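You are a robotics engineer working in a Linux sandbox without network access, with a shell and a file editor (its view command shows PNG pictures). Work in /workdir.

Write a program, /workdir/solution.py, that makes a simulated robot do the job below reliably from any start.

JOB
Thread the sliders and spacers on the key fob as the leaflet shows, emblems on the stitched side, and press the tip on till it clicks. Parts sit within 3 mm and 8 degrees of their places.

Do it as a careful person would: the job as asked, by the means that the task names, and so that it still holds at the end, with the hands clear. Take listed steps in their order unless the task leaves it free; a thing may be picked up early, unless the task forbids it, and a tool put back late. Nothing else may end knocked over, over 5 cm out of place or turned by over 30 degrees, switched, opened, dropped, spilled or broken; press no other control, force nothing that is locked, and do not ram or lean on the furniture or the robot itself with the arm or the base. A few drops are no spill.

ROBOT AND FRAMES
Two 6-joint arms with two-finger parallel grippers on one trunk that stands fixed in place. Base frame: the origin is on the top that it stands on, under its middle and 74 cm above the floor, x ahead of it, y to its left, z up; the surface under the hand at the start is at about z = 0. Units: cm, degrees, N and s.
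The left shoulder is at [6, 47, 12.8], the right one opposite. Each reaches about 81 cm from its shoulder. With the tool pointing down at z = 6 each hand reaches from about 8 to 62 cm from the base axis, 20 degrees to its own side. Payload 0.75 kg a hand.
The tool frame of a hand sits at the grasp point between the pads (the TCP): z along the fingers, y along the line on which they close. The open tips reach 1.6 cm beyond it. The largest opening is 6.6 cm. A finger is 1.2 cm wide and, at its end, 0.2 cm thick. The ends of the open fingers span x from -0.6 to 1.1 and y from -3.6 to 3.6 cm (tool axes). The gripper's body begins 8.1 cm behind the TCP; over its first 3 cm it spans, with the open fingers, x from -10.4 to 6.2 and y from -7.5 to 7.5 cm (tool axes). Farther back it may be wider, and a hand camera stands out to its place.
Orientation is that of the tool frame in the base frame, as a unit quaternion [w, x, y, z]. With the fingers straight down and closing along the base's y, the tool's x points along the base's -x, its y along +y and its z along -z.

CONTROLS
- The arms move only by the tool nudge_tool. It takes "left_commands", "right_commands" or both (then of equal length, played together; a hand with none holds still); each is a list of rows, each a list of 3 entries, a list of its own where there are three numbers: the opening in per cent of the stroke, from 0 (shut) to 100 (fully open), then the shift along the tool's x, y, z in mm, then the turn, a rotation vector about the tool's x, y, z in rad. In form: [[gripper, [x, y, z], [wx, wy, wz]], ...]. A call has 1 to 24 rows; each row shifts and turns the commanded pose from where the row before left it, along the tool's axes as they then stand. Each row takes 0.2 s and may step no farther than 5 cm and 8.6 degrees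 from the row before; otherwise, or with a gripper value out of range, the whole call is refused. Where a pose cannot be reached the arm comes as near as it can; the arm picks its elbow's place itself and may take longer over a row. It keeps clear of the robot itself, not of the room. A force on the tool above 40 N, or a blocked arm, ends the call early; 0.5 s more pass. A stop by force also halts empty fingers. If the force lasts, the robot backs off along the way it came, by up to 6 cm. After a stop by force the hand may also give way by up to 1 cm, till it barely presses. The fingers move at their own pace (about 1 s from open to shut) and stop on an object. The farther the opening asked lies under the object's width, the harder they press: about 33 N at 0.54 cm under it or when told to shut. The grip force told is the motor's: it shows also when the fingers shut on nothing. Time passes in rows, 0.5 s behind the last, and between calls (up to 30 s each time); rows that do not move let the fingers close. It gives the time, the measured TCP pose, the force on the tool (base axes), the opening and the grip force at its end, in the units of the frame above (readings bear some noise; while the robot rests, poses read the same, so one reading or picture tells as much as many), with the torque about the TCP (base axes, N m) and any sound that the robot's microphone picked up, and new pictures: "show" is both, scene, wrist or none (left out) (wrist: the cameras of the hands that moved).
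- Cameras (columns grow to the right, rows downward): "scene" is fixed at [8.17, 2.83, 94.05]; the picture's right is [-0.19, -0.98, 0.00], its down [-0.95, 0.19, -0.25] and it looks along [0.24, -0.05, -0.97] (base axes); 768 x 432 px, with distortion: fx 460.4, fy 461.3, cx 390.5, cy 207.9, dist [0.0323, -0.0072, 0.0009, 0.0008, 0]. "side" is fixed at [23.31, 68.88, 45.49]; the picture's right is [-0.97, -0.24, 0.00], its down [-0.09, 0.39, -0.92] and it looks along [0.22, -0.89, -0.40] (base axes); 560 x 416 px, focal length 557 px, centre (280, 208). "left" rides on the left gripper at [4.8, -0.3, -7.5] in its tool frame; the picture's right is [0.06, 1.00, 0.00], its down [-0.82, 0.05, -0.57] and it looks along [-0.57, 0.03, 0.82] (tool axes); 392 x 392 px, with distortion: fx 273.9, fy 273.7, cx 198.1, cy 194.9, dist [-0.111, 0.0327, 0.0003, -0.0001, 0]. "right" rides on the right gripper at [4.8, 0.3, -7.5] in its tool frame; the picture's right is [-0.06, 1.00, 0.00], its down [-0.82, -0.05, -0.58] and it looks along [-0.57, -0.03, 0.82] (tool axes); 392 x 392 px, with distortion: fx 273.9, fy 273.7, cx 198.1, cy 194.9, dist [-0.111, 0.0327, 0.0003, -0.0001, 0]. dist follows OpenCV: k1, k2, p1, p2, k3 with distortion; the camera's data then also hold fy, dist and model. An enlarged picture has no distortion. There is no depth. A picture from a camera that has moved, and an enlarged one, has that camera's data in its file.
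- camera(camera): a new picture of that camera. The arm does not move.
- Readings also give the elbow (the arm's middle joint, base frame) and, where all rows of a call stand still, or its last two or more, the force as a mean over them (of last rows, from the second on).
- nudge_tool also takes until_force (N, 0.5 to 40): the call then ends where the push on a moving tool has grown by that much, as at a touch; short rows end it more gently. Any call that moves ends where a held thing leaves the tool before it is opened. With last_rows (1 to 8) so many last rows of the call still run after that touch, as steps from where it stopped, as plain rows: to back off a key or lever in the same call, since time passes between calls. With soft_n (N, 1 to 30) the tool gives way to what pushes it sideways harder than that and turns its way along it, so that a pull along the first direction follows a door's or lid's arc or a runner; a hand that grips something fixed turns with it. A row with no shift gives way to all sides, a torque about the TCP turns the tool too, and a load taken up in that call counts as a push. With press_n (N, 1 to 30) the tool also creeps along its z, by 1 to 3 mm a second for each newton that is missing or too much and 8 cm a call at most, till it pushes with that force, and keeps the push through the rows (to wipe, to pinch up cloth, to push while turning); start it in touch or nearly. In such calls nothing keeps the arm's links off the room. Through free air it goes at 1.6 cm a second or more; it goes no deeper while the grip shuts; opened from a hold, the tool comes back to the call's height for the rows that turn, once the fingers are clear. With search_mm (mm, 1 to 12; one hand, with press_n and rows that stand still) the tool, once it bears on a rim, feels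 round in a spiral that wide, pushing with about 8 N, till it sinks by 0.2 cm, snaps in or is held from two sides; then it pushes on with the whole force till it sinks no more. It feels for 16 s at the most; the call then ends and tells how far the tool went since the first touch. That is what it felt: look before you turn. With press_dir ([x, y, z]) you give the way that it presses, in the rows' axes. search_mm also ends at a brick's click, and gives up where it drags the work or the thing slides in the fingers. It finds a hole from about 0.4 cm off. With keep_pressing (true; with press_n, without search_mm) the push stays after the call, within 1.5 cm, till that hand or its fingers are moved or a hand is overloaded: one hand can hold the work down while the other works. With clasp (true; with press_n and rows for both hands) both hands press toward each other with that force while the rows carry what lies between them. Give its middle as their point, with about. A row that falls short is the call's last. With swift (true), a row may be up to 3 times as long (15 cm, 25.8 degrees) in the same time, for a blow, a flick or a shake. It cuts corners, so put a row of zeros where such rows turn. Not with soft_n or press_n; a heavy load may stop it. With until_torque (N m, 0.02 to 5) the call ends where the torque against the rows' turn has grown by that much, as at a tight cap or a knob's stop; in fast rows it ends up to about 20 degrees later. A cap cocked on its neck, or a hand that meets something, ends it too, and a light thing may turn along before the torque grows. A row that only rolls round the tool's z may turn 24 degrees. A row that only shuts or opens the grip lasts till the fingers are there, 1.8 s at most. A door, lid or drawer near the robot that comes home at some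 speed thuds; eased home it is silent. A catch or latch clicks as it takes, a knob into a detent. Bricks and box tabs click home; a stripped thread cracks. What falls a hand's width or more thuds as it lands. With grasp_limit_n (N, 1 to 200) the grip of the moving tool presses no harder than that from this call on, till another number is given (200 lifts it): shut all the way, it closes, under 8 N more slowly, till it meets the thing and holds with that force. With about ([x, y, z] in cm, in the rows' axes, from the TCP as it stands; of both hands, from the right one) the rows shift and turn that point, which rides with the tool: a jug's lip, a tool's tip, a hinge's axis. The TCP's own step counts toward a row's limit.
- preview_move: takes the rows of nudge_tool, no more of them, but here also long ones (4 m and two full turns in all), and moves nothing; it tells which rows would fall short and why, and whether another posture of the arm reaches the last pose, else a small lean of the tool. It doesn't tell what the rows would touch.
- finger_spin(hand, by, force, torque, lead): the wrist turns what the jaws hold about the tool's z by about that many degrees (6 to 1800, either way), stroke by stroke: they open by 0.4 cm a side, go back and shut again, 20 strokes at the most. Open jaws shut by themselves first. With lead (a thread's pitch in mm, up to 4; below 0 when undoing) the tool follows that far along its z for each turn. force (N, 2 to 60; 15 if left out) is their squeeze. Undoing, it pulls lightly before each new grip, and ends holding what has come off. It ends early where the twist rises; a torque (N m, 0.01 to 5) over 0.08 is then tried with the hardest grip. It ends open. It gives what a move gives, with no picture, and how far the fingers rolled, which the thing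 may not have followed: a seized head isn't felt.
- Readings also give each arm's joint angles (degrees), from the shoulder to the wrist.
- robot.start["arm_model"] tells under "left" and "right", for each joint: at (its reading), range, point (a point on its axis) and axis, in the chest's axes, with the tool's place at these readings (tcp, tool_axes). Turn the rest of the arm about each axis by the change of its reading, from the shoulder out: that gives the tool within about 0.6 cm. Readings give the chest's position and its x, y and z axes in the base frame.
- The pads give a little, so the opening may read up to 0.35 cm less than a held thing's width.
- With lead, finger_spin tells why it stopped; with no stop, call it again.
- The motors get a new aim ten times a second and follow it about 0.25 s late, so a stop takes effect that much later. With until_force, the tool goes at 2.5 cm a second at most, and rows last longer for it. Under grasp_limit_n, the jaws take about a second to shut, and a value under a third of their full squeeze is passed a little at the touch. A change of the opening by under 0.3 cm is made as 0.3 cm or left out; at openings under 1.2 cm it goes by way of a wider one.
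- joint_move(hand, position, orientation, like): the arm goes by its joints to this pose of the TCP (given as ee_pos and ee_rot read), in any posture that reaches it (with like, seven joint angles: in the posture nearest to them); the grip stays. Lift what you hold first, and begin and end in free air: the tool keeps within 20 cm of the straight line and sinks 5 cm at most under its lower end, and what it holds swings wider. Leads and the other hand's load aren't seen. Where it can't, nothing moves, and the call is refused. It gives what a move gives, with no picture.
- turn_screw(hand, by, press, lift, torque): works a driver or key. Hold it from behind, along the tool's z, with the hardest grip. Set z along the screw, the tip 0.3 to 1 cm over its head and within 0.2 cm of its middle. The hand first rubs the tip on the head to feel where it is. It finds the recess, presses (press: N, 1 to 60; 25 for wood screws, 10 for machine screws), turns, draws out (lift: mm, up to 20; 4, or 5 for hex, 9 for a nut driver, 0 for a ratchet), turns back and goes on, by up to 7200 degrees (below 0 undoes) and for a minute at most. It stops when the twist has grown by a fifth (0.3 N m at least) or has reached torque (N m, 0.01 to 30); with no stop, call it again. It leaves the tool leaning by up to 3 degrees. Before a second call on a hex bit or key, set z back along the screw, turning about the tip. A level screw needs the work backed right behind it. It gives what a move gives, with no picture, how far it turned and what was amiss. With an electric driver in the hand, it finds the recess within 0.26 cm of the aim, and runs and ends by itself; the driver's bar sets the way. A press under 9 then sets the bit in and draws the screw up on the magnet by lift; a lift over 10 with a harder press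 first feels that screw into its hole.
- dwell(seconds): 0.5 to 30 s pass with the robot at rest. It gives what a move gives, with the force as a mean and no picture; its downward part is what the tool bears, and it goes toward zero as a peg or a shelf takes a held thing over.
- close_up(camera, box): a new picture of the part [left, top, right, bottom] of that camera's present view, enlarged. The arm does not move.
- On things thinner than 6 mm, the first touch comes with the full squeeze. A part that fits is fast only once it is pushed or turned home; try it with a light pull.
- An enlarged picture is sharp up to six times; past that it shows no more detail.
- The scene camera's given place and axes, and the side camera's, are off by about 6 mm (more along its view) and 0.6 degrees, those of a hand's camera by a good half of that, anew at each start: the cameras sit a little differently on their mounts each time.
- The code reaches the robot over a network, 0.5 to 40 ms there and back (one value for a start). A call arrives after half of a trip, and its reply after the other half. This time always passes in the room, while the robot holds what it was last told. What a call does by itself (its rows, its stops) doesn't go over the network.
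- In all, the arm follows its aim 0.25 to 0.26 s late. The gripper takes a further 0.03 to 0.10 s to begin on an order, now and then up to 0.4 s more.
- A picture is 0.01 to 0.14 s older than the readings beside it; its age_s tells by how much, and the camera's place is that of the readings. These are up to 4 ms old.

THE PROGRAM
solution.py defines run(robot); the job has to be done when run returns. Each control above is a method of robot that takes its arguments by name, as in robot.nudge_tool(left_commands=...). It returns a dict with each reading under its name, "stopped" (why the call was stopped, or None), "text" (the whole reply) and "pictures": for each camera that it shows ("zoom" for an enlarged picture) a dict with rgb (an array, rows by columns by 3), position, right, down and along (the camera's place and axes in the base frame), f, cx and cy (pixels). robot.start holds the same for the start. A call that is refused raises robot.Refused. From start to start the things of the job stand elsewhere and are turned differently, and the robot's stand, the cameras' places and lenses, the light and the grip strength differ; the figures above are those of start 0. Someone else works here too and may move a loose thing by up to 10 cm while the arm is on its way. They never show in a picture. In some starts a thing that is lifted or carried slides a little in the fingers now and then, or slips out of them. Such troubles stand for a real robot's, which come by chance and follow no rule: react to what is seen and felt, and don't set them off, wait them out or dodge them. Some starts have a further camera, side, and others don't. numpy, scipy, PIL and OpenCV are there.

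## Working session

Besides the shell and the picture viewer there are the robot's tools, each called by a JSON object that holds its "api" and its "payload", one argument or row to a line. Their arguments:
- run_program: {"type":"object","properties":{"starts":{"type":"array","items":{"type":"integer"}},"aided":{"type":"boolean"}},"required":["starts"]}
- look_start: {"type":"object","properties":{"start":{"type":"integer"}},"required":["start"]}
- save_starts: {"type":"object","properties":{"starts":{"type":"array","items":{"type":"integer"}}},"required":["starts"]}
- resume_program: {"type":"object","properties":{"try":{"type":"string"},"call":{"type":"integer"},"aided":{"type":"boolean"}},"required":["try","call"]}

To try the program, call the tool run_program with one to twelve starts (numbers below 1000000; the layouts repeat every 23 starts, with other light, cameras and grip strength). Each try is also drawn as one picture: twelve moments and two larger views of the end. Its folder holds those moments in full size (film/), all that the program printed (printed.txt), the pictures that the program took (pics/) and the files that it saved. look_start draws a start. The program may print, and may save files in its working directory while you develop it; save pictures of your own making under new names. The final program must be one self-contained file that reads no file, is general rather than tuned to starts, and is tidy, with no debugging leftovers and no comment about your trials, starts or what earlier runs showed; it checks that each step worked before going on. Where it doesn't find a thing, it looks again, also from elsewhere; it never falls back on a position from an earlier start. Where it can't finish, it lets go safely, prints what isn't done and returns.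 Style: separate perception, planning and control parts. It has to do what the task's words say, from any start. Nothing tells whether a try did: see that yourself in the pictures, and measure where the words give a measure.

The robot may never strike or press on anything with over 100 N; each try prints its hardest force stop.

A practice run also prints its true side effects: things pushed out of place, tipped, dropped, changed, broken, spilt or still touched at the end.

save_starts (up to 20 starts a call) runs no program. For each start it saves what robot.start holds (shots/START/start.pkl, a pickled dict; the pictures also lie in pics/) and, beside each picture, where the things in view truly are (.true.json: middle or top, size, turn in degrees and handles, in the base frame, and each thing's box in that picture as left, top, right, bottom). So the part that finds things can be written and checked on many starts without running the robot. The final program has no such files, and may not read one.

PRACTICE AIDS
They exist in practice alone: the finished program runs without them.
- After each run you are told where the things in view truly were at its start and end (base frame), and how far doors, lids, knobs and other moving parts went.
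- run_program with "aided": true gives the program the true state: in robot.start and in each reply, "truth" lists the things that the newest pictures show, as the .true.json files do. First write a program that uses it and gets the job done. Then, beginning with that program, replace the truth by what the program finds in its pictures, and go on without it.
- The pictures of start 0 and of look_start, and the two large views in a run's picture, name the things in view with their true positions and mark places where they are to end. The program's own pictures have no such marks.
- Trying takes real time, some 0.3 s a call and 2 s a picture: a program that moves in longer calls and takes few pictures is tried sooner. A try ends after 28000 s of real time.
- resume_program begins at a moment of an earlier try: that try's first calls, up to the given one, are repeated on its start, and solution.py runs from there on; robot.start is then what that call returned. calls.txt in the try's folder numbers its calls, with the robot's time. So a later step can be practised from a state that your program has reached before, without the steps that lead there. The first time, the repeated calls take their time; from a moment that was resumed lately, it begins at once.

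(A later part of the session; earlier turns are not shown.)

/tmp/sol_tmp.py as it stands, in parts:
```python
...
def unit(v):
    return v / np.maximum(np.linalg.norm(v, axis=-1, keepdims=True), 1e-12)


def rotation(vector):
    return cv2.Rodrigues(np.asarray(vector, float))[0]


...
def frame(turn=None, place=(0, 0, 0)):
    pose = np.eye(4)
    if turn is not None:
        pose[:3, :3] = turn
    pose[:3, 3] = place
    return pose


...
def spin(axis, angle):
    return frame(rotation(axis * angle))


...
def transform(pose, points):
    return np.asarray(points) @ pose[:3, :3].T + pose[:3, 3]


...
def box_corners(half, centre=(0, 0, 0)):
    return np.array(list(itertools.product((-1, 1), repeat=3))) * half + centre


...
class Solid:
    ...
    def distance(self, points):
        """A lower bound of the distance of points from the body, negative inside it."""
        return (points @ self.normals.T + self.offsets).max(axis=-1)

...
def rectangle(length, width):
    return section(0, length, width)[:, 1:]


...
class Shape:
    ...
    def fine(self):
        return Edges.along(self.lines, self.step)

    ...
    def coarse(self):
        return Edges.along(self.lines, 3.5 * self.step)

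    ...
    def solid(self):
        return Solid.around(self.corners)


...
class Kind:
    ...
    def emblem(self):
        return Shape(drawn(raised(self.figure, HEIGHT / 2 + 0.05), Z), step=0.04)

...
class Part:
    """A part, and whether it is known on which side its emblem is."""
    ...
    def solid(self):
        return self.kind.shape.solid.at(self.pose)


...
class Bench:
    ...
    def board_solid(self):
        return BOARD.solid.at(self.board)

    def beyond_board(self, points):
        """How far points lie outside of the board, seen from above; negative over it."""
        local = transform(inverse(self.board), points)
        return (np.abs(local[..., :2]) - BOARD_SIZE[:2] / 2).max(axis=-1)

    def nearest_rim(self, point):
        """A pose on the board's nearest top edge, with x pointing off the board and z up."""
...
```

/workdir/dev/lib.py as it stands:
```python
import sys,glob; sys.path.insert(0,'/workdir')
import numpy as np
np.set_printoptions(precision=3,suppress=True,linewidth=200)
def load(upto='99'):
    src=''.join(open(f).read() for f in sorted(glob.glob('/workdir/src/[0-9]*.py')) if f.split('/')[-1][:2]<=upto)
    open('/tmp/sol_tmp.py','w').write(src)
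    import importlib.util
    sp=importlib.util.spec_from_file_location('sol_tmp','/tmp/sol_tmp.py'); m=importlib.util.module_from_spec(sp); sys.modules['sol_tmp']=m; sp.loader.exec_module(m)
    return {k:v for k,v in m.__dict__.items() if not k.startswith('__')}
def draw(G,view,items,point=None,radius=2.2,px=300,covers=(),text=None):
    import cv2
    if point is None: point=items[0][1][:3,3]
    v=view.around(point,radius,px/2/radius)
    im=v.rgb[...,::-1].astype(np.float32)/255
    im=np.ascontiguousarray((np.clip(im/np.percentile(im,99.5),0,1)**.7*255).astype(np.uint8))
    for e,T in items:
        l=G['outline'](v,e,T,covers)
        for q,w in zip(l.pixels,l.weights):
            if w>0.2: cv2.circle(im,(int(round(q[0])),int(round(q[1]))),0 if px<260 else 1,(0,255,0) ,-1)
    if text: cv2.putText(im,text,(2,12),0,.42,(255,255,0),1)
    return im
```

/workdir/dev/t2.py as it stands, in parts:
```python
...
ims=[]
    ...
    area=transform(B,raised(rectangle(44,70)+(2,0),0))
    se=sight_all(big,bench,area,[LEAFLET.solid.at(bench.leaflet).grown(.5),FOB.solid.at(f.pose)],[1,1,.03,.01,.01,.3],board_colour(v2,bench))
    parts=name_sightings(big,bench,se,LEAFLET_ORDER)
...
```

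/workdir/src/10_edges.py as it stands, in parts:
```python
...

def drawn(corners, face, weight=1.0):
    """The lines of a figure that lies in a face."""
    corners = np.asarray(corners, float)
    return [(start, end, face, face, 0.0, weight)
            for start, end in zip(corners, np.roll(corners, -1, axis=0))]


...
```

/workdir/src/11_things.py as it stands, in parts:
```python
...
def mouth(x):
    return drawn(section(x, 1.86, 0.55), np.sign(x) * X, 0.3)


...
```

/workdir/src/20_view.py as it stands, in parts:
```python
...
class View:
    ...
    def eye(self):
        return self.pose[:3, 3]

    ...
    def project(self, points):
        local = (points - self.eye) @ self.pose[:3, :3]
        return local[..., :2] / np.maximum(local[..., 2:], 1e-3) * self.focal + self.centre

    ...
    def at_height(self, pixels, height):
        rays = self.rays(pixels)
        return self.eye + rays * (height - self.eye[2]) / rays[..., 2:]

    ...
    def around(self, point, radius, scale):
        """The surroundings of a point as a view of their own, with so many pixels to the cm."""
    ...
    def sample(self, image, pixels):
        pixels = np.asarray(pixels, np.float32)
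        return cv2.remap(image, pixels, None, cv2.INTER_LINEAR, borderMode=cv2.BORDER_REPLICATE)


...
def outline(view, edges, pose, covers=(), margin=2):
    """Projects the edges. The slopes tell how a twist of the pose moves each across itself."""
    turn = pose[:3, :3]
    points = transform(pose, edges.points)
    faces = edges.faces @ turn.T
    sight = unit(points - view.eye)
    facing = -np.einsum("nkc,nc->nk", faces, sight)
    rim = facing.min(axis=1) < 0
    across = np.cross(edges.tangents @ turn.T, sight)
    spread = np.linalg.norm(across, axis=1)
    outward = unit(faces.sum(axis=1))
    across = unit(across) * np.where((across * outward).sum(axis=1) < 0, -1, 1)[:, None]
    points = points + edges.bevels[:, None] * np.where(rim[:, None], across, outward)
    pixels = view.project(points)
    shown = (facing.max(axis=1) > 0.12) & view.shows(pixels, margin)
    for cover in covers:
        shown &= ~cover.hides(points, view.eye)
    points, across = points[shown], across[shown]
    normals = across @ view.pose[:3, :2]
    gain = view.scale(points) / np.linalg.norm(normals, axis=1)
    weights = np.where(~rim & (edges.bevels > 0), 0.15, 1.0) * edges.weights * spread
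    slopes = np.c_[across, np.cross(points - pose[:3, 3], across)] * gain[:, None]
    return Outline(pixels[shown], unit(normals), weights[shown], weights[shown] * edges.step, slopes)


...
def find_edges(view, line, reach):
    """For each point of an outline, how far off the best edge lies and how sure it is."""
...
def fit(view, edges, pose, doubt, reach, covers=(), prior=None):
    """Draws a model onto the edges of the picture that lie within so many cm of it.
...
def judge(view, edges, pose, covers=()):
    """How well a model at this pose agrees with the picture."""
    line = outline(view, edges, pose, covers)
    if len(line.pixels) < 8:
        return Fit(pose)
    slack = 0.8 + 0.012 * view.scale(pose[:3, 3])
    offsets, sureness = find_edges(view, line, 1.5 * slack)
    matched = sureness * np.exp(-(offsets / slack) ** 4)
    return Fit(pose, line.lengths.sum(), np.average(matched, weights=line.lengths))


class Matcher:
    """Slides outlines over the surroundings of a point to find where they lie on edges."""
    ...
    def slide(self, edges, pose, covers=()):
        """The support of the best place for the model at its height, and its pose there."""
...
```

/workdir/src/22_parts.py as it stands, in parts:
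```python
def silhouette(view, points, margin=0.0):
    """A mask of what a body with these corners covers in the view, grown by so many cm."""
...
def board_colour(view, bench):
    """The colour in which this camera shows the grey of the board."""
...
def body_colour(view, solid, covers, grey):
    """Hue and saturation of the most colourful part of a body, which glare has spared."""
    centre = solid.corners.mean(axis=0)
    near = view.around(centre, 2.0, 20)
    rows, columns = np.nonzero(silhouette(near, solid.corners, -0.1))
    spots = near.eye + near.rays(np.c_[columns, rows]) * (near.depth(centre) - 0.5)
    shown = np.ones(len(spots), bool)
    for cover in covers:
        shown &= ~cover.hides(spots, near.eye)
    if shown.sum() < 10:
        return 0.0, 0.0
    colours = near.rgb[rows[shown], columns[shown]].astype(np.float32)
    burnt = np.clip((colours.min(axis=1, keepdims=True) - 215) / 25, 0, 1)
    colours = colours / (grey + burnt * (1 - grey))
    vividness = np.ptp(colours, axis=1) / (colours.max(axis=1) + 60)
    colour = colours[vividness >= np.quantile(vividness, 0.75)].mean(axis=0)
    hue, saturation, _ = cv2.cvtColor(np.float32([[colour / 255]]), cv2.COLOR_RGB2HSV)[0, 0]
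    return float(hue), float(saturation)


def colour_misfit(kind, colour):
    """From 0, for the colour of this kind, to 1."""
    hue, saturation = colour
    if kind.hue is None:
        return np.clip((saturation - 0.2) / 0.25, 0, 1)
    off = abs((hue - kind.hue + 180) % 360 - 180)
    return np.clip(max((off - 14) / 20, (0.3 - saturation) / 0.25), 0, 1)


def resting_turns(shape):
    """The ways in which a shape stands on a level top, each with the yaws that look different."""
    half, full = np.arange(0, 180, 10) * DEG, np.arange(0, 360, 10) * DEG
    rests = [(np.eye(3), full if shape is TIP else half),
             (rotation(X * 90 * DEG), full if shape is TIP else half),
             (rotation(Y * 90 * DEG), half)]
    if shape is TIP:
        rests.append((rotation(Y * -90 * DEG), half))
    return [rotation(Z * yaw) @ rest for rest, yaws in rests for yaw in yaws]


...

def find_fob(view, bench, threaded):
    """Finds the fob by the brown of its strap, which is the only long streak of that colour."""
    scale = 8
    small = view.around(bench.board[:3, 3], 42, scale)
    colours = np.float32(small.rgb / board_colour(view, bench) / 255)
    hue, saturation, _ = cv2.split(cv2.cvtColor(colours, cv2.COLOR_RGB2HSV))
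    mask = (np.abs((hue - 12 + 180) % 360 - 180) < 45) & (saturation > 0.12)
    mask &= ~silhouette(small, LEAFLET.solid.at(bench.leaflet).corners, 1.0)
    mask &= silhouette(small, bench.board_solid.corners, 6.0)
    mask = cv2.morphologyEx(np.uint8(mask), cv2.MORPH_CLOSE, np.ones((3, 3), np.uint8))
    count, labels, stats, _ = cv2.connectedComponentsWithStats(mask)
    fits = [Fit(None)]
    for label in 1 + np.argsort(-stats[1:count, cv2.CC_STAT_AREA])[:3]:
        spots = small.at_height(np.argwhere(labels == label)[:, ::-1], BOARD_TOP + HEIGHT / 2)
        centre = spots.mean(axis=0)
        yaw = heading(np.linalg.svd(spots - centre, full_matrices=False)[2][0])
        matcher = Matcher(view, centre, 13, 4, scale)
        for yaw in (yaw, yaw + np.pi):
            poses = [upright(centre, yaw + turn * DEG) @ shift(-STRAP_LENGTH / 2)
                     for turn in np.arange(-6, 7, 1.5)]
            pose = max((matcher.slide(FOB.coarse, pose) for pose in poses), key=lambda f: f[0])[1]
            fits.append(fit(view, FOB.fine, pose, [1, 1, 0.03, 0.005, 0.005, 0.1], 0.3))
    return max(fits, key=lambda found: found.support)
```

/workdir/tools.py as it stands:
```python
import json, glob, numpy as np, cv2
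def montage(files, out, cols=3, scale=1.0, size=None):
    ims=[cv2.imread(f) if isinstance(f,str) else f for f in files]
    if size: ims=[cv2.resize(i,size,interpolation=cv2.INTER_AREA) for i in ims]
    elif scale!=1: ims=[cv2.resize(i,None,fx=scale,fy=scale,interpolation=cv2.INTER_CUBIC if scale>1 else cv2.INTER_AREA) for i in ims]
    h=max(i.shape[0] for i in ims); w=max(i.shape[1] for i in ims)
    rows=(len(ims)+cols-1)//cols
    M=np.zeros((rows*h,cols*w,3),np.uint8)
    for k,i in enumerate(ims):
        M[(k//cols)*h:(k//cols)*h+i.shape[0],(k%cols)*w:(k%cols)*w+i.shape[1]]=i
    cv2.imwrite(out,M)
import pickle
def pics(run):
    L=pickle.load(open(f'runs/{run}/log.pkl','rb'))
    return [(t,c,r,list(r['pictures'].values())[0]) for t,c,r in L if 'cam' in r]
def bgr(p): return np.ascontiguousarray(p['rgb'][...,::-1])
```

View /workdir/v/a.png

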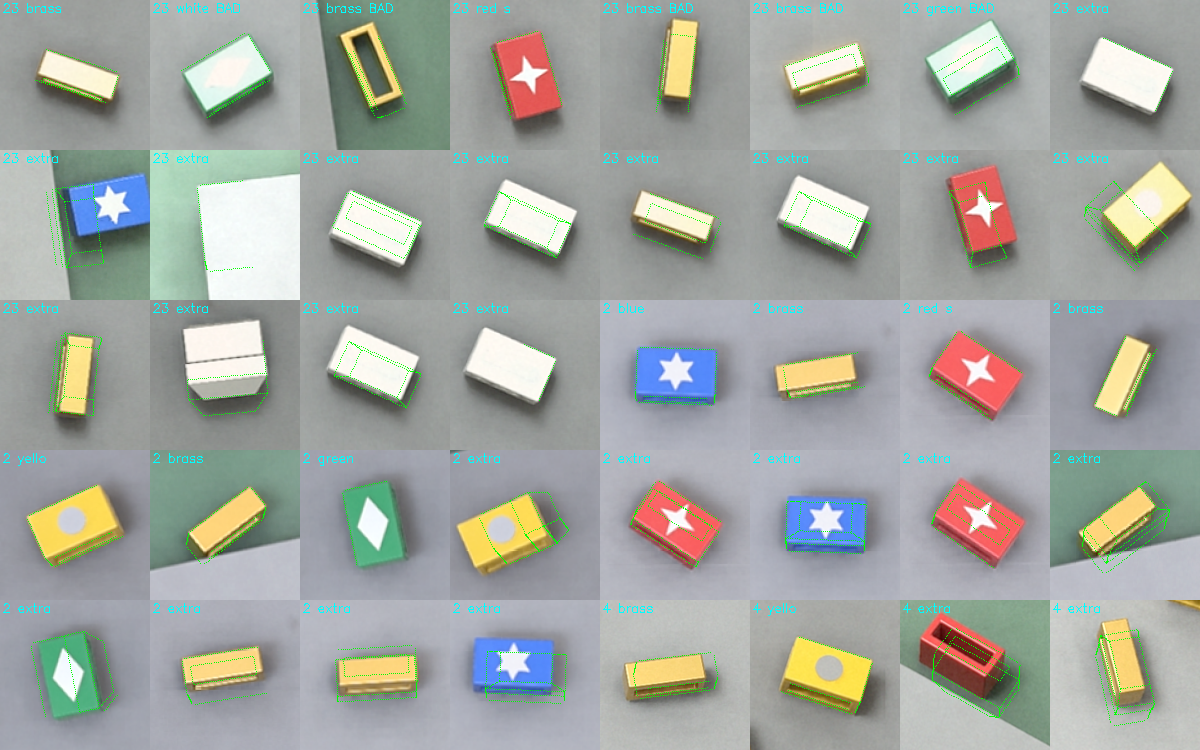

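```bash
cd /workdir && python - <<'EOF'
s=open('src/22_parts.py').read()
a=s.index('def resting_turns'); b=s.index('def find_fob')
new='''def standing_turns(shape):
    """For each face that a shape may stand on, the turns that look different."""
    half, full = np.arange(0, 180, 10) * DEG, np.arange(0, 360, 10) * DEG
    rests = [(np.eye(3), full if shape is TIP else half),
             (rotation(X * 90 * DEG), full if shape is TIP else half),
             (rotation(Y * 90 * DEG), half)]
    if shape is TIP:
        rests.append((rotation(Y * -90 * DEG), half))
    return [[rotation(Z * yaw) @ rest for yaw in yaws] for rest, yaws in rests]


def leaning_turns(shape, rim):
    """For each axis that may lie along the board's edge, the turns of a shape that leans on it."""
    quarters = range(0, 360 if shape is TIP else 180, 90)
    return [[rim[:3, :3] @ rotation(Y * (quarter + tilt) * DEG) @ rotation(Z * yaw * DEG)
             for tilt in range(15, 90, 12)]
            for quarter in quarters for yaw in (0, 90)]


def resting_poses(view, bench, shape, pixel, slack):
    """Groups of the poses in which a shape that is seen about this pixel may be at rest."""
    spot = view.at_height(pixel, 1.0)
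    beyond = bench.beyond_board(spot)
    groups = []
    if beyond < slack + 1.0:
        groups += [(turns, BOARD_TOP) for turns in standing_turns(shape)]
    if beyond > -slack:
        groups += [(turns, 0.0) for turns in standing_turns(shape)]
    if -slack < beyond < slack + 1.5:
        groups += [(turns, 0.0) for turns in leaning_turns(shape, bench.nearest_rim(spot))]
    return [[frame(turn, view.at_height(pixel, floor - (shape.corners @ turn[2]).min()))
             for turn in turns] for turns, floor in groups]


def leans(pose):
    return np.abs(pose[2, :3]).max() < np.cos(11 * DEG)


def lies_low(shape, pose):
    """Whether a part stands on the table, not on the board."""
    return transform(pose, shape.corners)[:, 2].min() < BOARD_TOP / 2


def unrest(bench, shape, pose):
    """By how many cm a pose is at odds with what should hold the part up."""
    if not lies_low(shape, pose):
        return max(bench.beyond_board(pose[:3, 3]), 0) + 0.6 * leans(pose)
    clearance = bench.board_solid.distance(transform(pose, shape.coarse.points)).min()
    return abs(clearance) + 0.25 if leans(pose) else max(-clearance, 0)


def with_board(covers, bench, shape, pose):
    return [*covers, bench.board_solid] if lies_low(shape, pose) else covers


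def sharp_edges(view):
    """Thin lines where the tone changes abruptly, from 0 to 1. Soft shadows give none."""
    slopes = np.array([cv2.Sobel(view.tone, -1, *order) / 4 for order in ((1, 0), (0, 1))])
    xx, yy, xy = ((slopes[i] * slopes[j]).sum(axis=2) for i, j in ((0, 0), (1, 1), (0, 1)))
    strength = np.sqrt(xx + yy)
    angle = np.arctan2(2 * xy, xx - yy) / 2
    across = np.dstack([np.cos(angle), np.sin(angle)])
    grid = np.dstack(np.meshgrid(*map(np.arange, view.size)))
    beside = [view.sample(strength, grid + k * across) for k in (-3, -1, 1, 3)]
    rise = np.maximum(strength - np.minimum(beside[0], beside[3]), 0)
    return (strength >= np.maximum(beside[1], beside[2])) * rise ** 2 / (rise ** 2 + 0.04 ** 2)


class Patch:
    """The surroundings of a spot in a view, with the edges there that are still unexplained."""
    SCALE = 28

    def __init__(self, view, bench, spot, radius, covers):
        self.view = view.around(spot, radius, self.SCALE)
        self.edges = sharp_edges(self.view)
        self.edges[self.trace(BOARD.coarse, bench.board, (), 0.08)] *= 0.5
        for cover in covers:
            self.edges[silhouette(self.view, cover.corners, 0.06)] = 0

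    def trace(self, edges, pose, covers, width):
        """A mask of what lies within so many cm of a model's visible edges."""
        line = outline(self.view, edges, pose, covers, margin=-50)
        along = line.normals[:, ::-1] * (1, -1) * edges.step * self.SCALE / 2
        strokes = np.int32(np.stack([line.pixels - along, line.pixels + along], axis=1) * 16)
        mask = np.zeros(self.edges.shape, np.uint8)
        cv2.polylines(mask, list(strokes), False, 1, round(2 * width * self.SCALE) - 1, shift=4)
        return mask > 0

    def merit(self, shape, pose, covers):
        """The length of the edges that a model explains, less a share of those that it lacks."""
        explained = self.edges[self.trace(shape.fine, pose, covers, 0.06)].sum() / self.SCALE
        found = judge(self.view, shape.fine, pose, covers)
        return explained - 1.0 * found.length * (1 - found.share)


def emblem_share(view, kind, pose, covers):
    """How much of the emblem's outline is matched, or None if its face is not in sight."""
    found = judge(view, kind.emblem.fine, pose, covers)
    facing = unit(view.eye - pose[:3, 3]) @ pose[:3, 2]
    whole = kind.emblem.fine.weights.sum() * kind.emblem.fine.step
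    return found.share if facing > 0.25 and found.length > 0.3 * whole else None


@dataclass
class Sighting:
    """A reading of something seen as a part of some kind."""
    part: Part
    merit: float
    share: float


def rate(patch, bench, kind, found, covers, colour, slack):
    """Rates a fitted pose as one of this kind, with the emblem on the side that suits best."""
    covers = with_board(covers, bench, kind.shape, found.pose)
    part = Part(kind, found.pose, kind.figure is None)
    if not part.sided:
        for pose in (found.pose, found.pose @ spin(X, np.pi)):
            if (emblem_share(patch.view, kind, pose, covers) or 0) > 0.7:
                part = Part(kind, pose)
    merit = patch.merit(kind.model if part.sided else kind.shape, part.pose, covers)
    merit -= 8 * max(unrest(bench, kind.shape, part.pose) - slack, 0)
    return Sighting(part, merit - 8 * colour_misfit(kind, colour), found.share)


def silhouette_gap(view, solid, point):
    """About how many cm beside the line of sight to a point a body lies."""
    hull = cv2.convexHull(np.float32(view.project(solid.corners)))
    return -cv2.pointPolygonTest(hull, tuple(view.project(point)), True) / view.scale(point)


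def sight(view, bench, spot, reach, kinds, covers, doubt, grey):
    """For each kind, the best reading of what is seen within so many cm of a spot."""
    covers = [cover for cover in covers if silhouette_gap(view, cover, spot) < reach + 2]
    matcher = Matcher(view, spot, 2.0, reach)
    patch = Patch(view, bench, spot, reach + 2.0, covers)
    slack = 0.15 + doubt[2]
    readings = {kind: [] for kind in kinds}
    for shape in dict.fromkeys(kind.shape for kind in kinds):
        for poses in resting_poses(view, bench, shape, view.project(spot), reach):
            hiding = with_board(covers, bench, shape, poses[0])
            tries = sorted((matcher.slide(shape.coarse, pose, hiding) for pose in poses),
                           key=lambda found: -found[0])
            for _, pose in tries[:2]:
                if unrest(bench, shape, pose) > slack + 0.4:
                    continue
                spread = np.maximum(doubt, [0, 0, 0.1, 0.1, 0.1, 0]) if leans(pose) else doubt
                found = fit(patch.view, shape.fine, pose, spread, 0.15, hiding)
                colour = body_colour(patch.view, shape.solid.at(found.pose), hiding, grey)
                for kind in readings:
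                    if kind.shape is shape and colour_misfit(kind, colour) < 1:
                        readings[kind].append(rate(patch, bench, kind, found, covers, colour, slack))
    return {kind: max(found, key=lambda seen: seen.merit)
            for kind, found in readings.items() if found}


def cornerness(view, mask, scale):
    """High where, within the mask, edges run in more than one direction."""
    slopes = np.array([cv2.Sobel(view.tone, -1, *order) / 8 for order in ((1, 0), (0, 1))])
    strength = (slopes ** 2).sum(axis=(0, 3))
    weight = mask * strength / (strength + 0.03 ** 2) ** 2
    xx, yy, xy = (cv2.GaussianBlur(weight * (slopes[i] * slopes[j]).sum(axis=2), (0, 0), 0.8 * scale)
                  for i, j in ((0, 0), (1, 1), (0, 1)))
    return (xx + yy - np.sqrt((xx - yy) ** 2 + 4 * xy ** 2)) / 2


def find_parts(view, bench, area, kinds, covers, doubt, grey):
    """Finds parts of these kinds, each at most once, in an area and away from the covers."""
    scale = 10
    centre = area.mean(axis=0)
    small = view.around(centre, np.linalg.norm(area - centre, axis=1).max(), scale)
    shown = view.at_height(rectangle(*view.size - 8) + view.size / 2, centre[2])
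    mask = silhouette(small, area) & silhouette(small, shown)
    for cover in covers:
        mask &= ~silhouette(small, cover.corners, 0.4)
    covers, spots = list(covers), []
    for _ in range(len(kinds) + 10):
        corners = cornerness(small, mask, scale)
        peak = np.unravel_index(corners.argmax(), corners.shape)
        if corners[peak] < 0.008:
            break
        spot = small.at_height(peak[::-1], 1.5)
        readings = sight(view, bench, spot, 1.1, LEAFLET_ORDER, covers, doubt, grey)
        best = max(readings.values(), key=lambda seen: seen.merit, default=None)
        if best and best.merit > LEAST_MERIT:
            spots.append(readings)
            covers.append(best.part.solid)
            mask &= ~silhouette(small, covers[-1].corners, 0.4)
        else:
            mask &= ~silhouette(small, box_corners(0.9, spot))
        DEBUG.append((corners[peak], spot, readings))
    merits = [[readings[kind].merit if kind in readings else 0.0 for readings in spots]
              + [LEAST_MERIT] * len(kinds) for kind in kinds]
    return [spots[column][kinds[row]].part
            for row, column in zip(*linear_sum_assignment(merits, maximize=True))
            if column < len(spots)]


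LEAST_MERIT = 1.5
DEBUG = []


'''
open('src/22_parts.py','w').write(s[:a]+new+s[b:])
s=open('src/20_view.py').read()
s=s.replace('''    slack = 0.8 + 0.012 * view.scale(pose[:3, 3])
    offsets, sureness = find_edges(view, line, 1.5 * slack)
    matched = sureness * np.exp(-(offsets / slack) ** 4)
''','''    slack = 0.8 + 0.015 * view.scale(pose[:3, 3])
    offsets, sureness = find_edges(view, line, 1.5 * slack)
    matched = sureness * np.exp(-(offsets / slack) ** 4)
''')
open('src/20_view.py','w').write(s)
s=open('dev/t2.py').read()
a=s.index("    se=sight_all")
s=s[:a]+'''    DEBUG.clear()
    parts=find_parts(big,bench,area,LEAFLET_ORDER,[LEAFLET.solid.at(bench.leaflet),FOB.solid.at(f.pose)],[1,1,.03,.01,.01,.3],board_colour(v2,bench))
    used=[d for d in DEBUG if any(x.part is p for x in d[2].values() for p in parts)]
    print('==',s,'fob',round(f.share,2),len(DEBUG),len(parts),round(time.time()-t0,1),'s; min peak',round(min(d[0] for d in used),3),'min merit',round(min(x.merit for d in used for x in d[2].values() if x.part in parts),1),'unsided',[p.kind.name[:3] for p in parts if not p.sided],'extra',[round(float(max([x.merit for x in d[2].values()],default=0)),1) for d in DEBUG if not any(d is u for u in used)])
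    for p in parts:
        c=transform(W,p.place); t=min([t for t in tr if t['name'].split()[0]==p.kind.name.split()[0] and 'duster' not in t['name']],key=lambda t:np.linalg.norm(c-t['centre']))
        d=[d[2] for d in used if p.kind in d[2] and d[2][p.kind].part is p][0]; e=c-t['centre']
        hgt=np.ptp(p.solid.corners[:,2]); bad=np.abs(e).max()>.25 or abs(hgt-np.ptp(t['foot_top_z']))>.2
        if bad or d[p.kind].merit<max([x.merit for k,x in d.items() if k is not p.kind],default=0)+1:
            print('BAD' if bad else '   ',p.kind.name,e.round(1),'h',round(hgt,1),t['foot_top_z'],{k.name[:3]:round(float(x.merit),1) for k,x in d.items()})
            ims.append(draw(G,big,[(p.kind.shape.fine,p.pose)],px=150,text=f'{s} {p.kind.name[:5]} '+'BAD'*int(bad)))
if ims: montage(ims[:24],'v/a.png',8)
'''
open('dev/t2.py','w').write(s)
EOF
export OMP_NUM_THREADS=1; time python dev/t2.py
```

```text
== 23 fob 0.72 20 9 9.2 s; min peak 0.095 min merit 4.0 unsided ['whi', 'yel'] extra [5.1, -0.6, 0.1, -4.5, -0.1, -0.3, 1.3, 0.4, 0.7, 1.4, -0.5]
    brass spacer [ 0. -0. -0.] h 0.8 [0.0, 0.8] {'bra': 10.3, 'whi': -3.3, 'yel': 10.3, 'gre': -3.3}
BAD yellow slider [-0.1  0.1  0.1] h 1.4 [1.4, 2.5] {'bra': 3.6, 'whi': -3.4, 'yel': 4.3, 'sil': -6.6}
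BAD brass spacer [-0.1 -0.3 -0.1] h 1.1 [1.4, 2.5] {'bra': 4.0, 'yel': 1.5}
== 2 fob 0.83 20 10 9.9 s; min peak 0.082 min merit 5.9 unsided ['whi'] extra [-1.3, -5.6, -3.5, -3.8, -1.5, -4.4, -0.8, -2.3, -3.7, -1.3]
BAD brass spacer [-0.  -0.3 -0.1] h 1.1 [1.4, 2.5] {'bra': 5.9, 'yel': 2.6}
== 4 fob 0.85 20 10 9.7 s; min peak 0.086 min merit 2.7 unsided ['whi', 'red'] extra [-3.2, -0.5, -1.4, -1.4, -2.2, -0.5, -2.1, -0.2, -2.9, -0.2]
BAD brass spacer [ 0.2 -0.3 -0.1] h 1.1 [1.4, 2.5] {'bra': 2.7, 'yel': 0.6}
== 5 fob 0.73 20 10 9.1 s; min peak 0.097 min merit 2.6 unsided ['whi', 'gre'] extra [-1.8, -1.1, -1.5, -1.7, -0.6, -3.2, -0.3, -2.8, -1.4, -0.7]
    brass spacer [-0.   0.  -0.1] h 1.1 [0.0, 1.1] {'bra': 6.6, 'yel': 6.0}
BAD brass spacer [ 0.1 -0.1 -0.2] h 0.8 [1.4, 2.5] {'bra': 4.6, 'yel': 3.5, 'sil': -7.9}
    brass spacer [ 0.  -0.1 -0. ] h 0.8 [0.0, 0.8] {'bra': 10.3, 'yel': 9.4}
    green slider [ 0.   0.  -0.1] h 1.1 [1.4, 2.5] {'whi': 2.9, 'gre': 2.6, 'sil': 2.9}
== 6 fob 0.68 20 10 9.2 s; min peak 0.101 min merit 3.6 unsided ['blu', 'red', 'yel', 'gre'] extra [-2.8, -4.9, -3.9, -0.2, -2.9, 0.4, -3.0, -2.7, -4.8, -3.9]
BAD blue slider [-0.1  0.   0.1] h 1.4 [1.4, 2.5] {'blu': 5.1, 'whi': -1.3, 'sil': -4.8}
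BAD yellow slider [-13.1  -6.3   1.4] h 1.4 [0.0, 1.4] {'bra': 4.0, 'whi': -3.8, 'yel': 4.0, 'sil': -7.3}
BAD brass spacer [ 0.4 -6.6 -1.6] h 0.9 [1.4, 2.5] {'bra': 10.4, 'whi': 1.1, 'yel': 9.9, 'gre': -0.3}
BAD green slider [ 0.1 -0.1  0.1] h 1.4 [1.4, 2.5] {'whi': -1.8, 'gre': 3.6, 'sil': -5.1}
== 9 fob 0.84 20 10 9.8 s; min peak 0.1 min merit 5.1 unsided ['whi', 'gre'] extra [-3.2, -1.0, -2.3, -3.4, -0.8, 0.2, -0.6, -0.7, -3.0, -3.1]
    brass spacer [ 0.1 -0.2 -0. ] h 0.8 [0.0, 0.8] {'bra': 7.1, 'whi': -9.0, 'yel': 6.7, 'sil': -13.8}
== 13 fob 0.89 20 10 10.2 s; min peak 0.092 min merit 7.6 unsided [] extra [-1.5, -3.7, 3.1, 1.3, -1.6, -3.8, -0.7, -1.8, -1.4, 0.9]
== 15 fob 0.7 20 10 8.5 s; min peak 0.12 min merit 2.6 unsided ['whi', 'gre'] extra [0.7, -3.5, -0.2, -0.0, -0.8, 0.1, -1.3, -1.3, -0.2, 0.7]
BAD brass spacer [ 0.2  0.  -0.2] h 0.8 [1.4, 2.5] {'bra': 5.3, 'whi': -3.9, 'yel': 4.7, 'sil': -6.9}
    brass spacer [ 0.   0.  -0.1] h 1.1 [1.4, 2.5] {'bra': 5.6, 'whi': -4.2, 'yel': 5.0, 'sil': -8.4}
BAD brass spacer [ 0.1 -0.3 -0.2] h 0.8 [1.4, 2.5] {'bra': 4.9, 'whi': -6.4, 'yel': 5.0, 'sil': -5.9}
BAD green slider [-0.1 -0.8  0.5] h 2.3 [1.4, 2.5] {'whi': 4.5, 'gre': 2.6, 'sil': -1.0}
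== 18 fob 0.84 20 10 8.7 s; min peak 0.079 min merit 7.5 unsided [] extra [-3.4, -4.9, -4.7, -3.0, -3.3, -1.1, -2.3, -1.6, -3.0, -1.5]
    brass spacer [0.  0.1 0. ] h 0.9 [0.0, 0.8] {'bra': 10.3, 'whi': -4.2, 'yel': 10.3, 'gre': -4.3}
== 19 fob 0.87 20 10 9.8 s; min peak 0.101 min merit 5.6 unsided ['whi'] extra [-4.0, -1.5, -3.9, -1.1, -1.3, -4.9, -2.1, -3.4, -4.0, -3.5]
BAD brass spacer [ 0.  -0.4 -0.1] h 1.1 [1.4, 2.5] {'bra': 5.6, 'yel': 3.1}
BAD brass spacer [-0.1 -0.3 -0. ] h 1.1 [1.4, 2.5] {'bra': 7.3, 'yel': 2.5}
== 8 fob 0.83 20 10 9.4 s; min peak 0.084 min merit 6.2 unsided [] extra [-3.5, -4.5, -1.0, -4.0, -3.7, -2.9, 0.9, -3.4, -4.6, -1.2]
BAD brass spacer [ 0.3 -0.  -0.1] h 1.1 [1.4, 2.5] {'bra': 7.2, 'yel': 4.2}
== 17 fob 0.87 20 10 9.3 s; min peak 0.097 min merit 4.1 unsided [] extra [-5.5, -5.1, -1.4, -1.1, -3.9, -5.6, -1.0, -5.5, -2.3, -5.2]
BAD brass spacer [ 0.  -0.3 -0.1] h 1.1 [1.4, 2.5] {'bra': 4.1, 'yel': 1.3}
real	1m53.604s
user	1m54.293s
sys	0m0.621s
```

View /workdir/v/a.png

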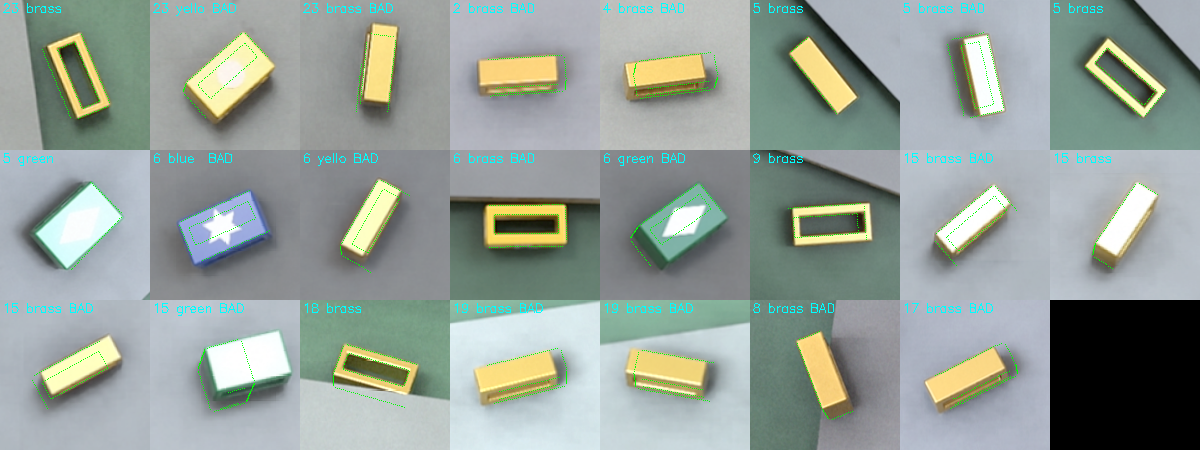

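```bash
cd /workdir && python - <<'EOF'
s=open('src/20_view.py').read()
s=s.replace('''    weights = np.where(~rim & (edges.bevels > 0), 0.15, 1.0) * edges.weights * spread
''','''    blur = np.where(rim, 0, edges.bevels * view.scale(pose[:3, 3]))
    weights = edges.weights * spread / (1 + (blur / 2.2) ** 2)
''')
open('src/20_view.py','w').write(s)
s=open('src/10_edges.py').read()
s=s.replace('''def drawn(corners, face, weight=1.0):
    """The lines of a figure that lies in a face."""
    corners = np.asarray(corners, float)
    return [(start, end, face, face, 0.0, weight)
''','''def drawn(corners, face, weight=1.0, bevel=0.0):
    """The lines of a figure that lies in a face."""
    corners = np.asarray(corners, float) - bevel * face
    return [(start, end, face, face, bevel, weight)
''')
open('src/10_edges.py','w').write(s)
s=open('src/11_things.py').read()
s=s.replace("np.sign(x) * X, 0.3)","np.sign(x) * X, 0.9, 0.05)")
open('src/11_things.py','w').write(s)
s=open('src/22_parts.py').read()
s=s.replace("if corners[peak] < 0.008:","if corners[peak] < 0.02:")
open('src/22_parts.py','w').write(s)
EOF
export OMP_NUM_THREADS=1; time python dev/t2.py | cut -c1-170
```

```text
== 23 fob 0.73 17 9 9.0 s; min peak 0.057 min merit 3.2 unsided ['whi', 'yel'] extra [3.0, 2.6, -0.9, -1.5, -6.6, -0.3, -0.8, -0.9]
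BAD brass spacer [-0.1 -0.3 -0.1] h 1.1 [1.4, 2.5] {'bra': 4.1, 'yel': 0.9}
    brass spacer [ 0. -0. -0.] h 0.8 [0.0, 0.8] {'bra': 10.1, 'yel': 10.6}
== 2 fob 0.84 14 10 6.7 s; min peak 0.082 min merit 4.8 unsided ['whi'] extra [-2.0, -8.0, -5.7, -6.2]
BAD brass spacer [-0.  -0.3 -0.1] h 1.1 [1.4, 2.5] {'bra': 4.8, 'yel': 1.8}
== 4 fob 0.86 20 10 9.3 s; min peak 0.082 min merit 6.1 unsided ['whi', 'red'] extra [1.5, -4.7, -1.8, -3.5, -3.2, -3.0, -1.1, -0.7, -3.4, -0.3]
== 5 fob 0.66 13 10 6.1 s; min peak 0.093 min merit 2.0 unsided ['whi', 'gre'] extra [0.8, -5.4, -2.4]
    brass spacer [ 0. -0. -0.] h 0.8 [0.0, 0.8] {'bra': 11.9, 'yel': 11.3}
BAD brass spacer [ 0.1 -0.1 -0.2] h 0.8 [1.4, 2.5] {'bra': 2.8, 'whi': -0.5, 'yel': 1.6, 'sil': -9.0}
== 6 fob 0.68 15 10 7.0 s; min peak 0.101 min merit 2.1 unsided ['yel', 'gre'] extra [-3.6, -7.2, -6.1, -0.8, -3.7]
    yellow slider [-0.1  0.   0.1] h 1.6 [0.0, 1.4] {'bra': 9.5, 'yel': 9.0}
BAD green slider [ 0.1 -0.1  0.1] h 1.5 [1.4, 2.5] {'whi': -3.6, 'gre': 2.1, 'sil': -6.5}
== 9 fob 0.78 13 10 6.3 s; min peak 0.1 min merit 3.3 unsided ['whi'] extra [-5.3, -3.6, -2.9]
    brass spacer [ 0.1 -0.2 -0. ] h 0.8 [0.0, 0.8] {'bra': 7.5, 'whi': -9.4, 'yel': 7.4}
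BAD brass spacer [-0.  -0.3 -0.1] h 1.1 [1.4, 2.5] {'bra': 3.6, 'yel': -0.3}
== 13 fob 0.87 20 10 9.5 s; min peak 0.092 min merit 7.1 unsided [] extra [-2.9, -6.6, 0.4, -1.4, -2.7, -5.6, -1.5, -2.6, -1.1, -3.4]
== 15 fob 0.7 20 10 8.4 s; min peak 0.12 min merit 1.7 unsided ['whi', 'gre'] extra [-1.0, -5.7, -1.3, -0.1, -1.2, -0.1, 1.0, -1.4, -2.1, -2.0]
BAD brass spacer [ 0.2  0.  -0.2] h 0.8 [1.4, 2.5] {'bra': 3.5, 'whi': -5.9, 'yel': 3.0, 'sil': -7.1}
    brass spacer [ 0.   0.  -0.1] h 1.1 [1.4, 2.5] {'bra': 3.7, 'whi': -7.9, 'yel': 3.7, 'sil': -6.3}
BAD green slider [-0.1 -0.8  0.5] h 2.3 [1.4, 2.5] {'whi': 3.6, 'gre': 1.7, 'sil': -1.2}
== 18 fob 0.84 13 10 6.2 s; min peak 0.079 min merit 7.0 unsided [] extra [-5.5, -7.4, -6.8]
    brass spacer [ 0.   0.1 -0. ] h 0.8 [0.0, 0.8] {'bra': 10.3, 'yel': 10.3}
== 19 fob 0.86 17 10 8.1 s; min peak 0.101 min merit 4.3 unsided ['whi'] extra [-6.7, -2.7, -6.2, -3.5, -1.1, -7.2, -3.5]
BAD brass spacer [-0.1 -0.4 -0. ] h 1.1 [1.4, 2.5] {'bra': 6.3, 'yel': 0.3}
BAD brass spacer [ 0.  -0.4 -0.1] h 1.1 [1.4, 2.5] {'bra': 4.3, 'yel': 1.4}
== 8 fob 0.83 15 10 6.6 s; min peak 0.084 min merit 5.8 unsided [] extra [-5.0, -6.9, -2.0, -6.3, -6.2]
BAD brass spacer [ 0.3  0.  -0.1] h 1.1 [1.4, 2.5] {'bra': 6.9, 'yel': 2.9}
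== 17 fob 0.87 16 10 7.9 s; min peak 0.097 min merit 2.4 unsided [] extra [-7.9, -7.5, -2.6, -0.5, -6.8, -5.8]
BAD brass spacer [ 0.  -0.3 -0.1] h 1.1 [1.4, 2.5] {'bra': 2.4, 'yel': 0.6}
real	1m31.777s
user	1m32.988s
sys	0m0.613s
```

View /workdir/v/a.png

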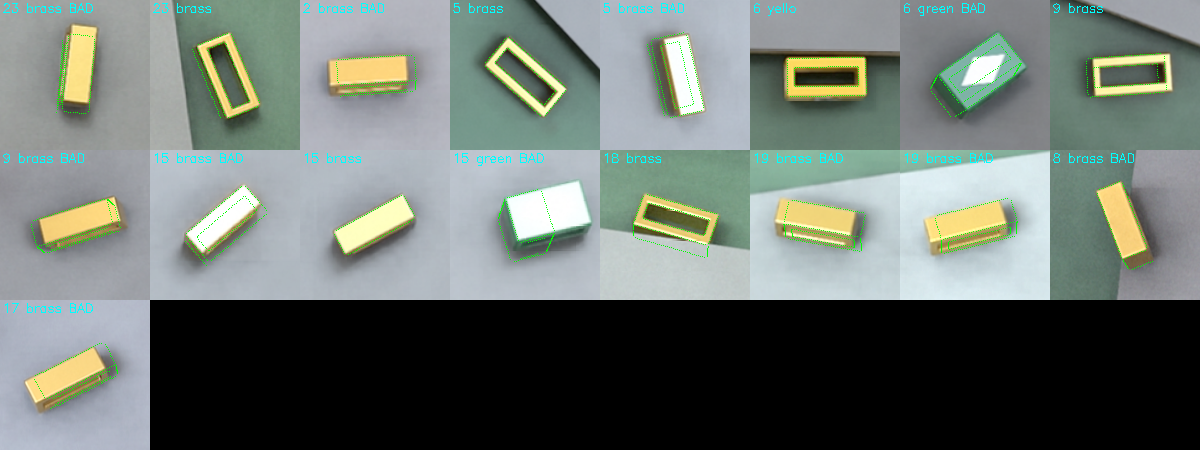

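```bash
cd /workdir && sed -i 's/sight(view, bench, spot, 1.1, /sight(view, bench, spot, 1.7, /' src/22_parts.py && export OMP_NUM_THREADS=1; time python dev/t2.py | cut -c1-150
```

```text
== 23 fob 0.73 18 9 8.8 s; min peak 0.095 min merit 3.1 unsided ['whi', 'yel'] extra [2.8, -0.1, -1.5, -7.9, 3.1, -0.0, -0.8, 0.0, -0.8]
BAD yellow slider [-0.2 -0.3  0.5] h 2.3 [1.4, 2.5] {'bra': 1.3, 'whi': -4.7, 'yel': 3.1, 'sil': -8.5}
    brass spacer [ 0. -0. -0.] h 0.8 [0.0, 0.8] {'bra': 9.7, 'yel': 10.4}
== 2 fob 0.84 14 10 7.2 s; min peak 0.082 min merit 5.3 unsided ['whi'] extra [-2.1, -7.4, -5.7, -5.2]
== 4 fob 0.86 19 10 9.9 s; min peak 0.086 min merit 6.2 unsided ['whi', 'red'] extra [-4.6, -0.0, 0.0, -2.4, -2.2, -0.6, -0.3, -3.4, 0.0]
== 5 fob 0.66 12 10 6.4 s; min peak 0.097 min merit 2.1 unsided ['whi', 'gre'] extra [-3.2, -3.2]
    brass spacer [ 0. -0. -0.] h 0.8 [0.0, 0.8] {'bra': 11.7, 'whi': -8.1, 'yel': 11.2}
BAD brass spacer [ 0.1 -0.1 -0.2] h 0.8 [1.4, 2.5] {'bra': 2.7, 'yel': 1.6, 'sil': -7.0}
== 6 fob 0.68 15 10 7.3 s; min peak 0.101 min merit 3.6 unsided ['yel', 'gre'] extra [-3.5, -7.1, -5.3, -0.0, -4.7]
    yellow slider [-0.1  0.   0.1] h 1.6 [0.0, 1.4] {'bra': 9.3, 'yel': 9.0}
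== 9 fob 0.78 13 10 6.2 s; min peak 0.1 min merit 3.0 unsided ['whi'] extra [-5.3, -3.6, -3.7]
    brass spacer [ 0.  -0.1 -0. ] h 0.8 [0.0, 0.8] {'bra': 10.0, 'yel': 9.7}
== 13 fob 0.87 20 10 10.3 s; min peak 0.092 min merit 7.2 unsided [] extra [-2.9, -6.5, 0.3, -1.4, -2.9, -4.6, -1.5, -0.8, -1.5, -3.4]
== 15 fob 0.7 20 10 9.0 s; min peak 0.12 min merit 1.6 unsided ['whi', 'gre'] extra [-1.2, -5.7, -1.2, -0.0, -1.2, -0.0, -0.1, -2.1, -2.1, 0.0]
BAD brass spacer [ 0.2 -0.  -0.2] h 0.8 [1.4, 2.5] {'bra': 5.6, 'whi': -5.6, 'yel': 5.4, 'sil': -8.0}
BAD brass spacer [ 0.2  0.  -0.2] h 0.8 [1.4, 2.5] {'bra': 3.4, 'whi': -4.3, 'yel': 2.5, 'sil': -7.5}
BAD green slider [-0.1 -0.8  0.5] h 2.3 [1.4, 2.5] {'whi': 3.1, 'gre': 1.6, 'sil': -1.8}
== 18 fob 0.84 13 10 6.6 s; min peak 0.079 min merit 7.1 unsided [] extra [-5.5, -7.4, -5.8]
    brass spacer [ 0.   0.1 -0. ] h 0.8 [0.0, 0.8] {'bra': 10.4, 'yel': 10.4}
== 19 fob 0.86 19 10 10.5 s; min peak 0.101 min merit 5.9 unsided ['whi'] extra [-6.6, -0.0, -6.2, -0.2, 0.0, -0.5, 0.0, -4.8, -3.6]
== 8 fob 0.83 15 10 7.3 s; min peak 0.084 min merit 6.0 unsided [] extra [-4.9, -7.1, -0.2, -6.3, -4.9]
BAD brass spacer [ 0.3  0.  -0.1] h 1.1 [1.4, 2.5] {'bra': 6.8, 'yel': 2.7}
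== 17 fob 0.87 16 10 8.1 s; min peak 0.097 min merit 5.9 unsided [] extra [-6.6, -7.5, -1.0, 0.0, -5.2, -6.9]
real	1m38.274s
user	1m39.263s
sys	0m0.604s
```

View /workdir/v/a.png

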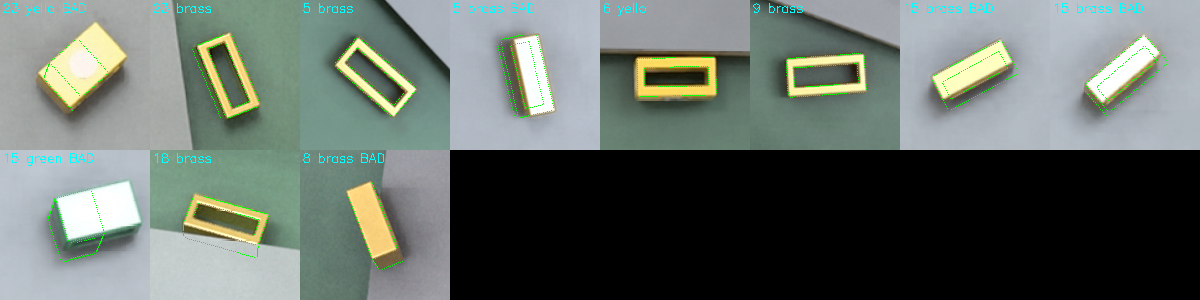

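```bash
cd /workdir && python - <<'EOF'
s=open('src/20_view.py').read()
s=s.replace("slack = 0.8 + 0.015 * view.scale(pose[:3, 3])","slack = 1.3 + 0.02 * view.scale(pose[:3, 3])")
open('src/20_view.py','w').write(s)
s=open('src/22_parts.py').read()
s=s.replace("pose, covers, 0.06)].sum()","pose, covers, 0.08)].sum()")
s=s.replace('''    merit -= 8 * max(unrest''','''    merit -= 1.0 * (abs(part.pose[2, 2]) < 0.9) * (1 + (not lies_low(kind.shape, part.pose)))
    merit -= 8 * max(unrest''')
open('src/22_parts.py','w').write(s)
s=open('dev/t2.py').read()
s=s.replace("if ims: montage","""    for d in DEBUG:
        if not any(d is u for u in used) and d[2]:
            x=max(d[2].values(),key=lambda x:x.merit)
            if x.merit>1.2: ims.append(draw(G,big,[(x.part.kind.shape.fine,x.part.pose)],px=150,text=f'{s} extra {x.part.kind.name[:3]} {x.merit:.1f}'))
if ims: montage""")
open('dev/t2.py','w').write(s)
EOF
export OMP_NUM_THREADS=1; time python dev/t2.py 23 5 6 15 13 9| cut -c1-150
```

```text
== 23 fob 0.85 18 9 8.3 s; min peak 0.057 min merit 3.3 unsided ['whi', 'yel'] extra [1.9, 5.5, -0.0, -1.3, -8.6, -0.0, -1.5, 0.0, -0.9]
    brass spacer [ 0. -0. -0.] h 0.8 [0.0, 0.8] {'bra': 9.5, 'yel': 9.8}
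== 5 fob 0.79 12 10 5.6 s; min peak 0.097 min merit 3.8 unsided ['whi', 'gre'] extra [-1.4, -3.0]
    brass spacer [ 0. -0. -0.] h 0.8 [0.0, 0.8] {'bra': 12.1, 'whi': -7.8, 'yel': 12.0}
== 6 fob 0.73 15 10 6.4 s; min peak 0.101 min merit 6.8 unsided ['yel'] extra [-3.9, -8.9, -5.5, -0.0, -3.9]
    yellow slider [-0.1  0.   0.1] h 1.6 [0.0, 1.4] {'bra': 9.5, 'yel': 9.2}
== 15 fob 0.84 20 10 7.9 s; min peak 0.12 min merit 1.8 unsided ['whi', 'gre'] extra [-1.1, -7.5, -1.7, -0.0, -1.0, 0.0, -0.3, -0.0, -0.9, -1.2]
BAD green slider [-0.1 -0.8  0.5] h 2.3 [1.4, 2.5] {'whi': 6.6, 'gre': 1.8, 'sil': -0.6}
== 13 fob 0.93 20 10 9.2 s; min peak 0.092 min merit 7.4 unsided [] extra [-4.6, -7.8, 3.0, -2.7, -2.2, -4.3, -2.7, -0.5, -2.0, -1.0]
== 9 fob 0.86 13 10 5.5 s; min peak 0.1 min merit 7.0 unsided ['whi'] extra [-7.0, -3.8, -3.9]
    brass spacer [ 0.  -0.1 -0. ] h 0.8 [0.0, 0.8] {'bra': 10.1, 'yel': 10.1}
real	0m43.417s
user	0m43.938s
sys	0m0.362s
```

View /workdir/v/a.png

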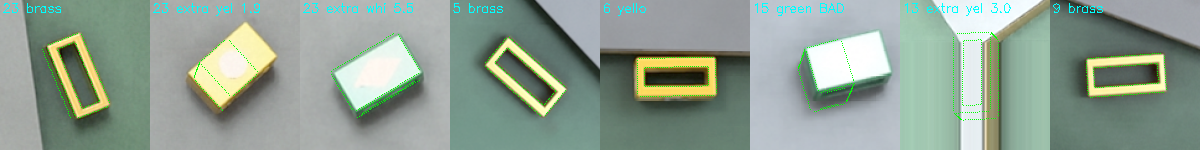

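```bash
cd /workdir && python - <<'EOF'
s=open('src/22_parts.py').read()
s=s.replace('''        return np.clip((saturation - 0.2) / 0.25, 0, 1)
    off = abs((hue - kind.hue + 180) % 360 - 180)
    return np.clip(max((off - 14) / 20, (0.3 - saturation) / 0.25), 0, 1)
''','''        return np.clip((saturation - 0.13) / 0.3, 0, 1)
    off = abs((hue - kind.hue + 180) % 360 - 180)
    return np.clip(max((off - 14 - 2 / (saturation + 0.05)) / 20, (0.3 - saturation) / 0.45), 0, 1)
''').replace("np.quantile(vividness, 0.75)","np.quantile(vividness, 0.9)").replace("solid.corners, -0.1))","solid.corners, -0.06))").replace("near = view.around(centre, 2.0, 20)","near = view.around(centre, 2.0, 28)")
open('src/22_parts.py','w').write(s)
EOF
cat dev/t2.py > dev/t2b.py; cat >> dev/t2b.py <<'EOF'
p=[p for p in parts if p.kind is YELLOW][0]
for d in DEBUG:
    if np.linalg.norm(d[1]-p.place)<3: print(d[0],d[1]-p.place,{k.name[:3]:round(float(x.merit),1) for k,x in d[2].items()})
spot=[d[1] for d in DEBUG if np.linalg.norm(d[1]-p.place)<3][0]
m=Matcher(big,spot,2,1.7); pa=Patch(big,bench,spot,3.7,[])
ims=[cv2.resize(np.uint8(np.dstack([pa.edges]*3)*255),(300,300))]
for poses in resting_poses(big,bench,SLIDER,big.project(spot),1.7):
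    tries=sorted((m.slide(SLIDER.coarse,q) for q in poses),key=lambda f:-f[0])
    f=fit(pa.view,SLIDER.fine,tries[0][1],[1,1,.03,.01,.01,.3],.15); print([round(t[0],1) for t in tries[:3]],f.share,f.length,pa.merit(SLIDER,f.pose,[]))
    ims.append(draw(G,big,[(SLIDER.fine,f.pose)],px=300))
montage(ims,'v/a.png',4)
EOF
python dev/t2b.py 23 | cut -c1-150
```

```text
== 23 fob 0.85 18 10 7.9 s; min peak 0.057 min merit 3.3 unsided ['whi', 'yel', 'gre'] extra [1.9, -0.0, -1.3, -7.9, -0.0, -1.1, 0.0, -0.8]
    brass spacer [ 0. -0. -0.] h 0.8 [0.0, 0.8] {'bra': 9.5, 'yel': 9.8}
0.21019012 [-0.595 -0.569 -0.45 ] {'bra': 0.2, 'yel': 1.9}
0.057489317 [ 1.004 -0.044 -0.45 ] {'bra': -1.1, 'yel': 3.3}
[np.float64(4.9), np.float64(4.5), np.float64(4.3)] 0.44202950036935773 12.034259463640495 -0.8073716479670088
[np.float64(3.0), np.float64(2.7), np.float64(2.6)] 0.6647296228797208 5.670457149140535 3.9128261527274786
[np.float64(3.3), np.float64(3.3), np.float64(3.0)] 0.39620923100142724 10.954576696188953 -0.4504281788642297
```

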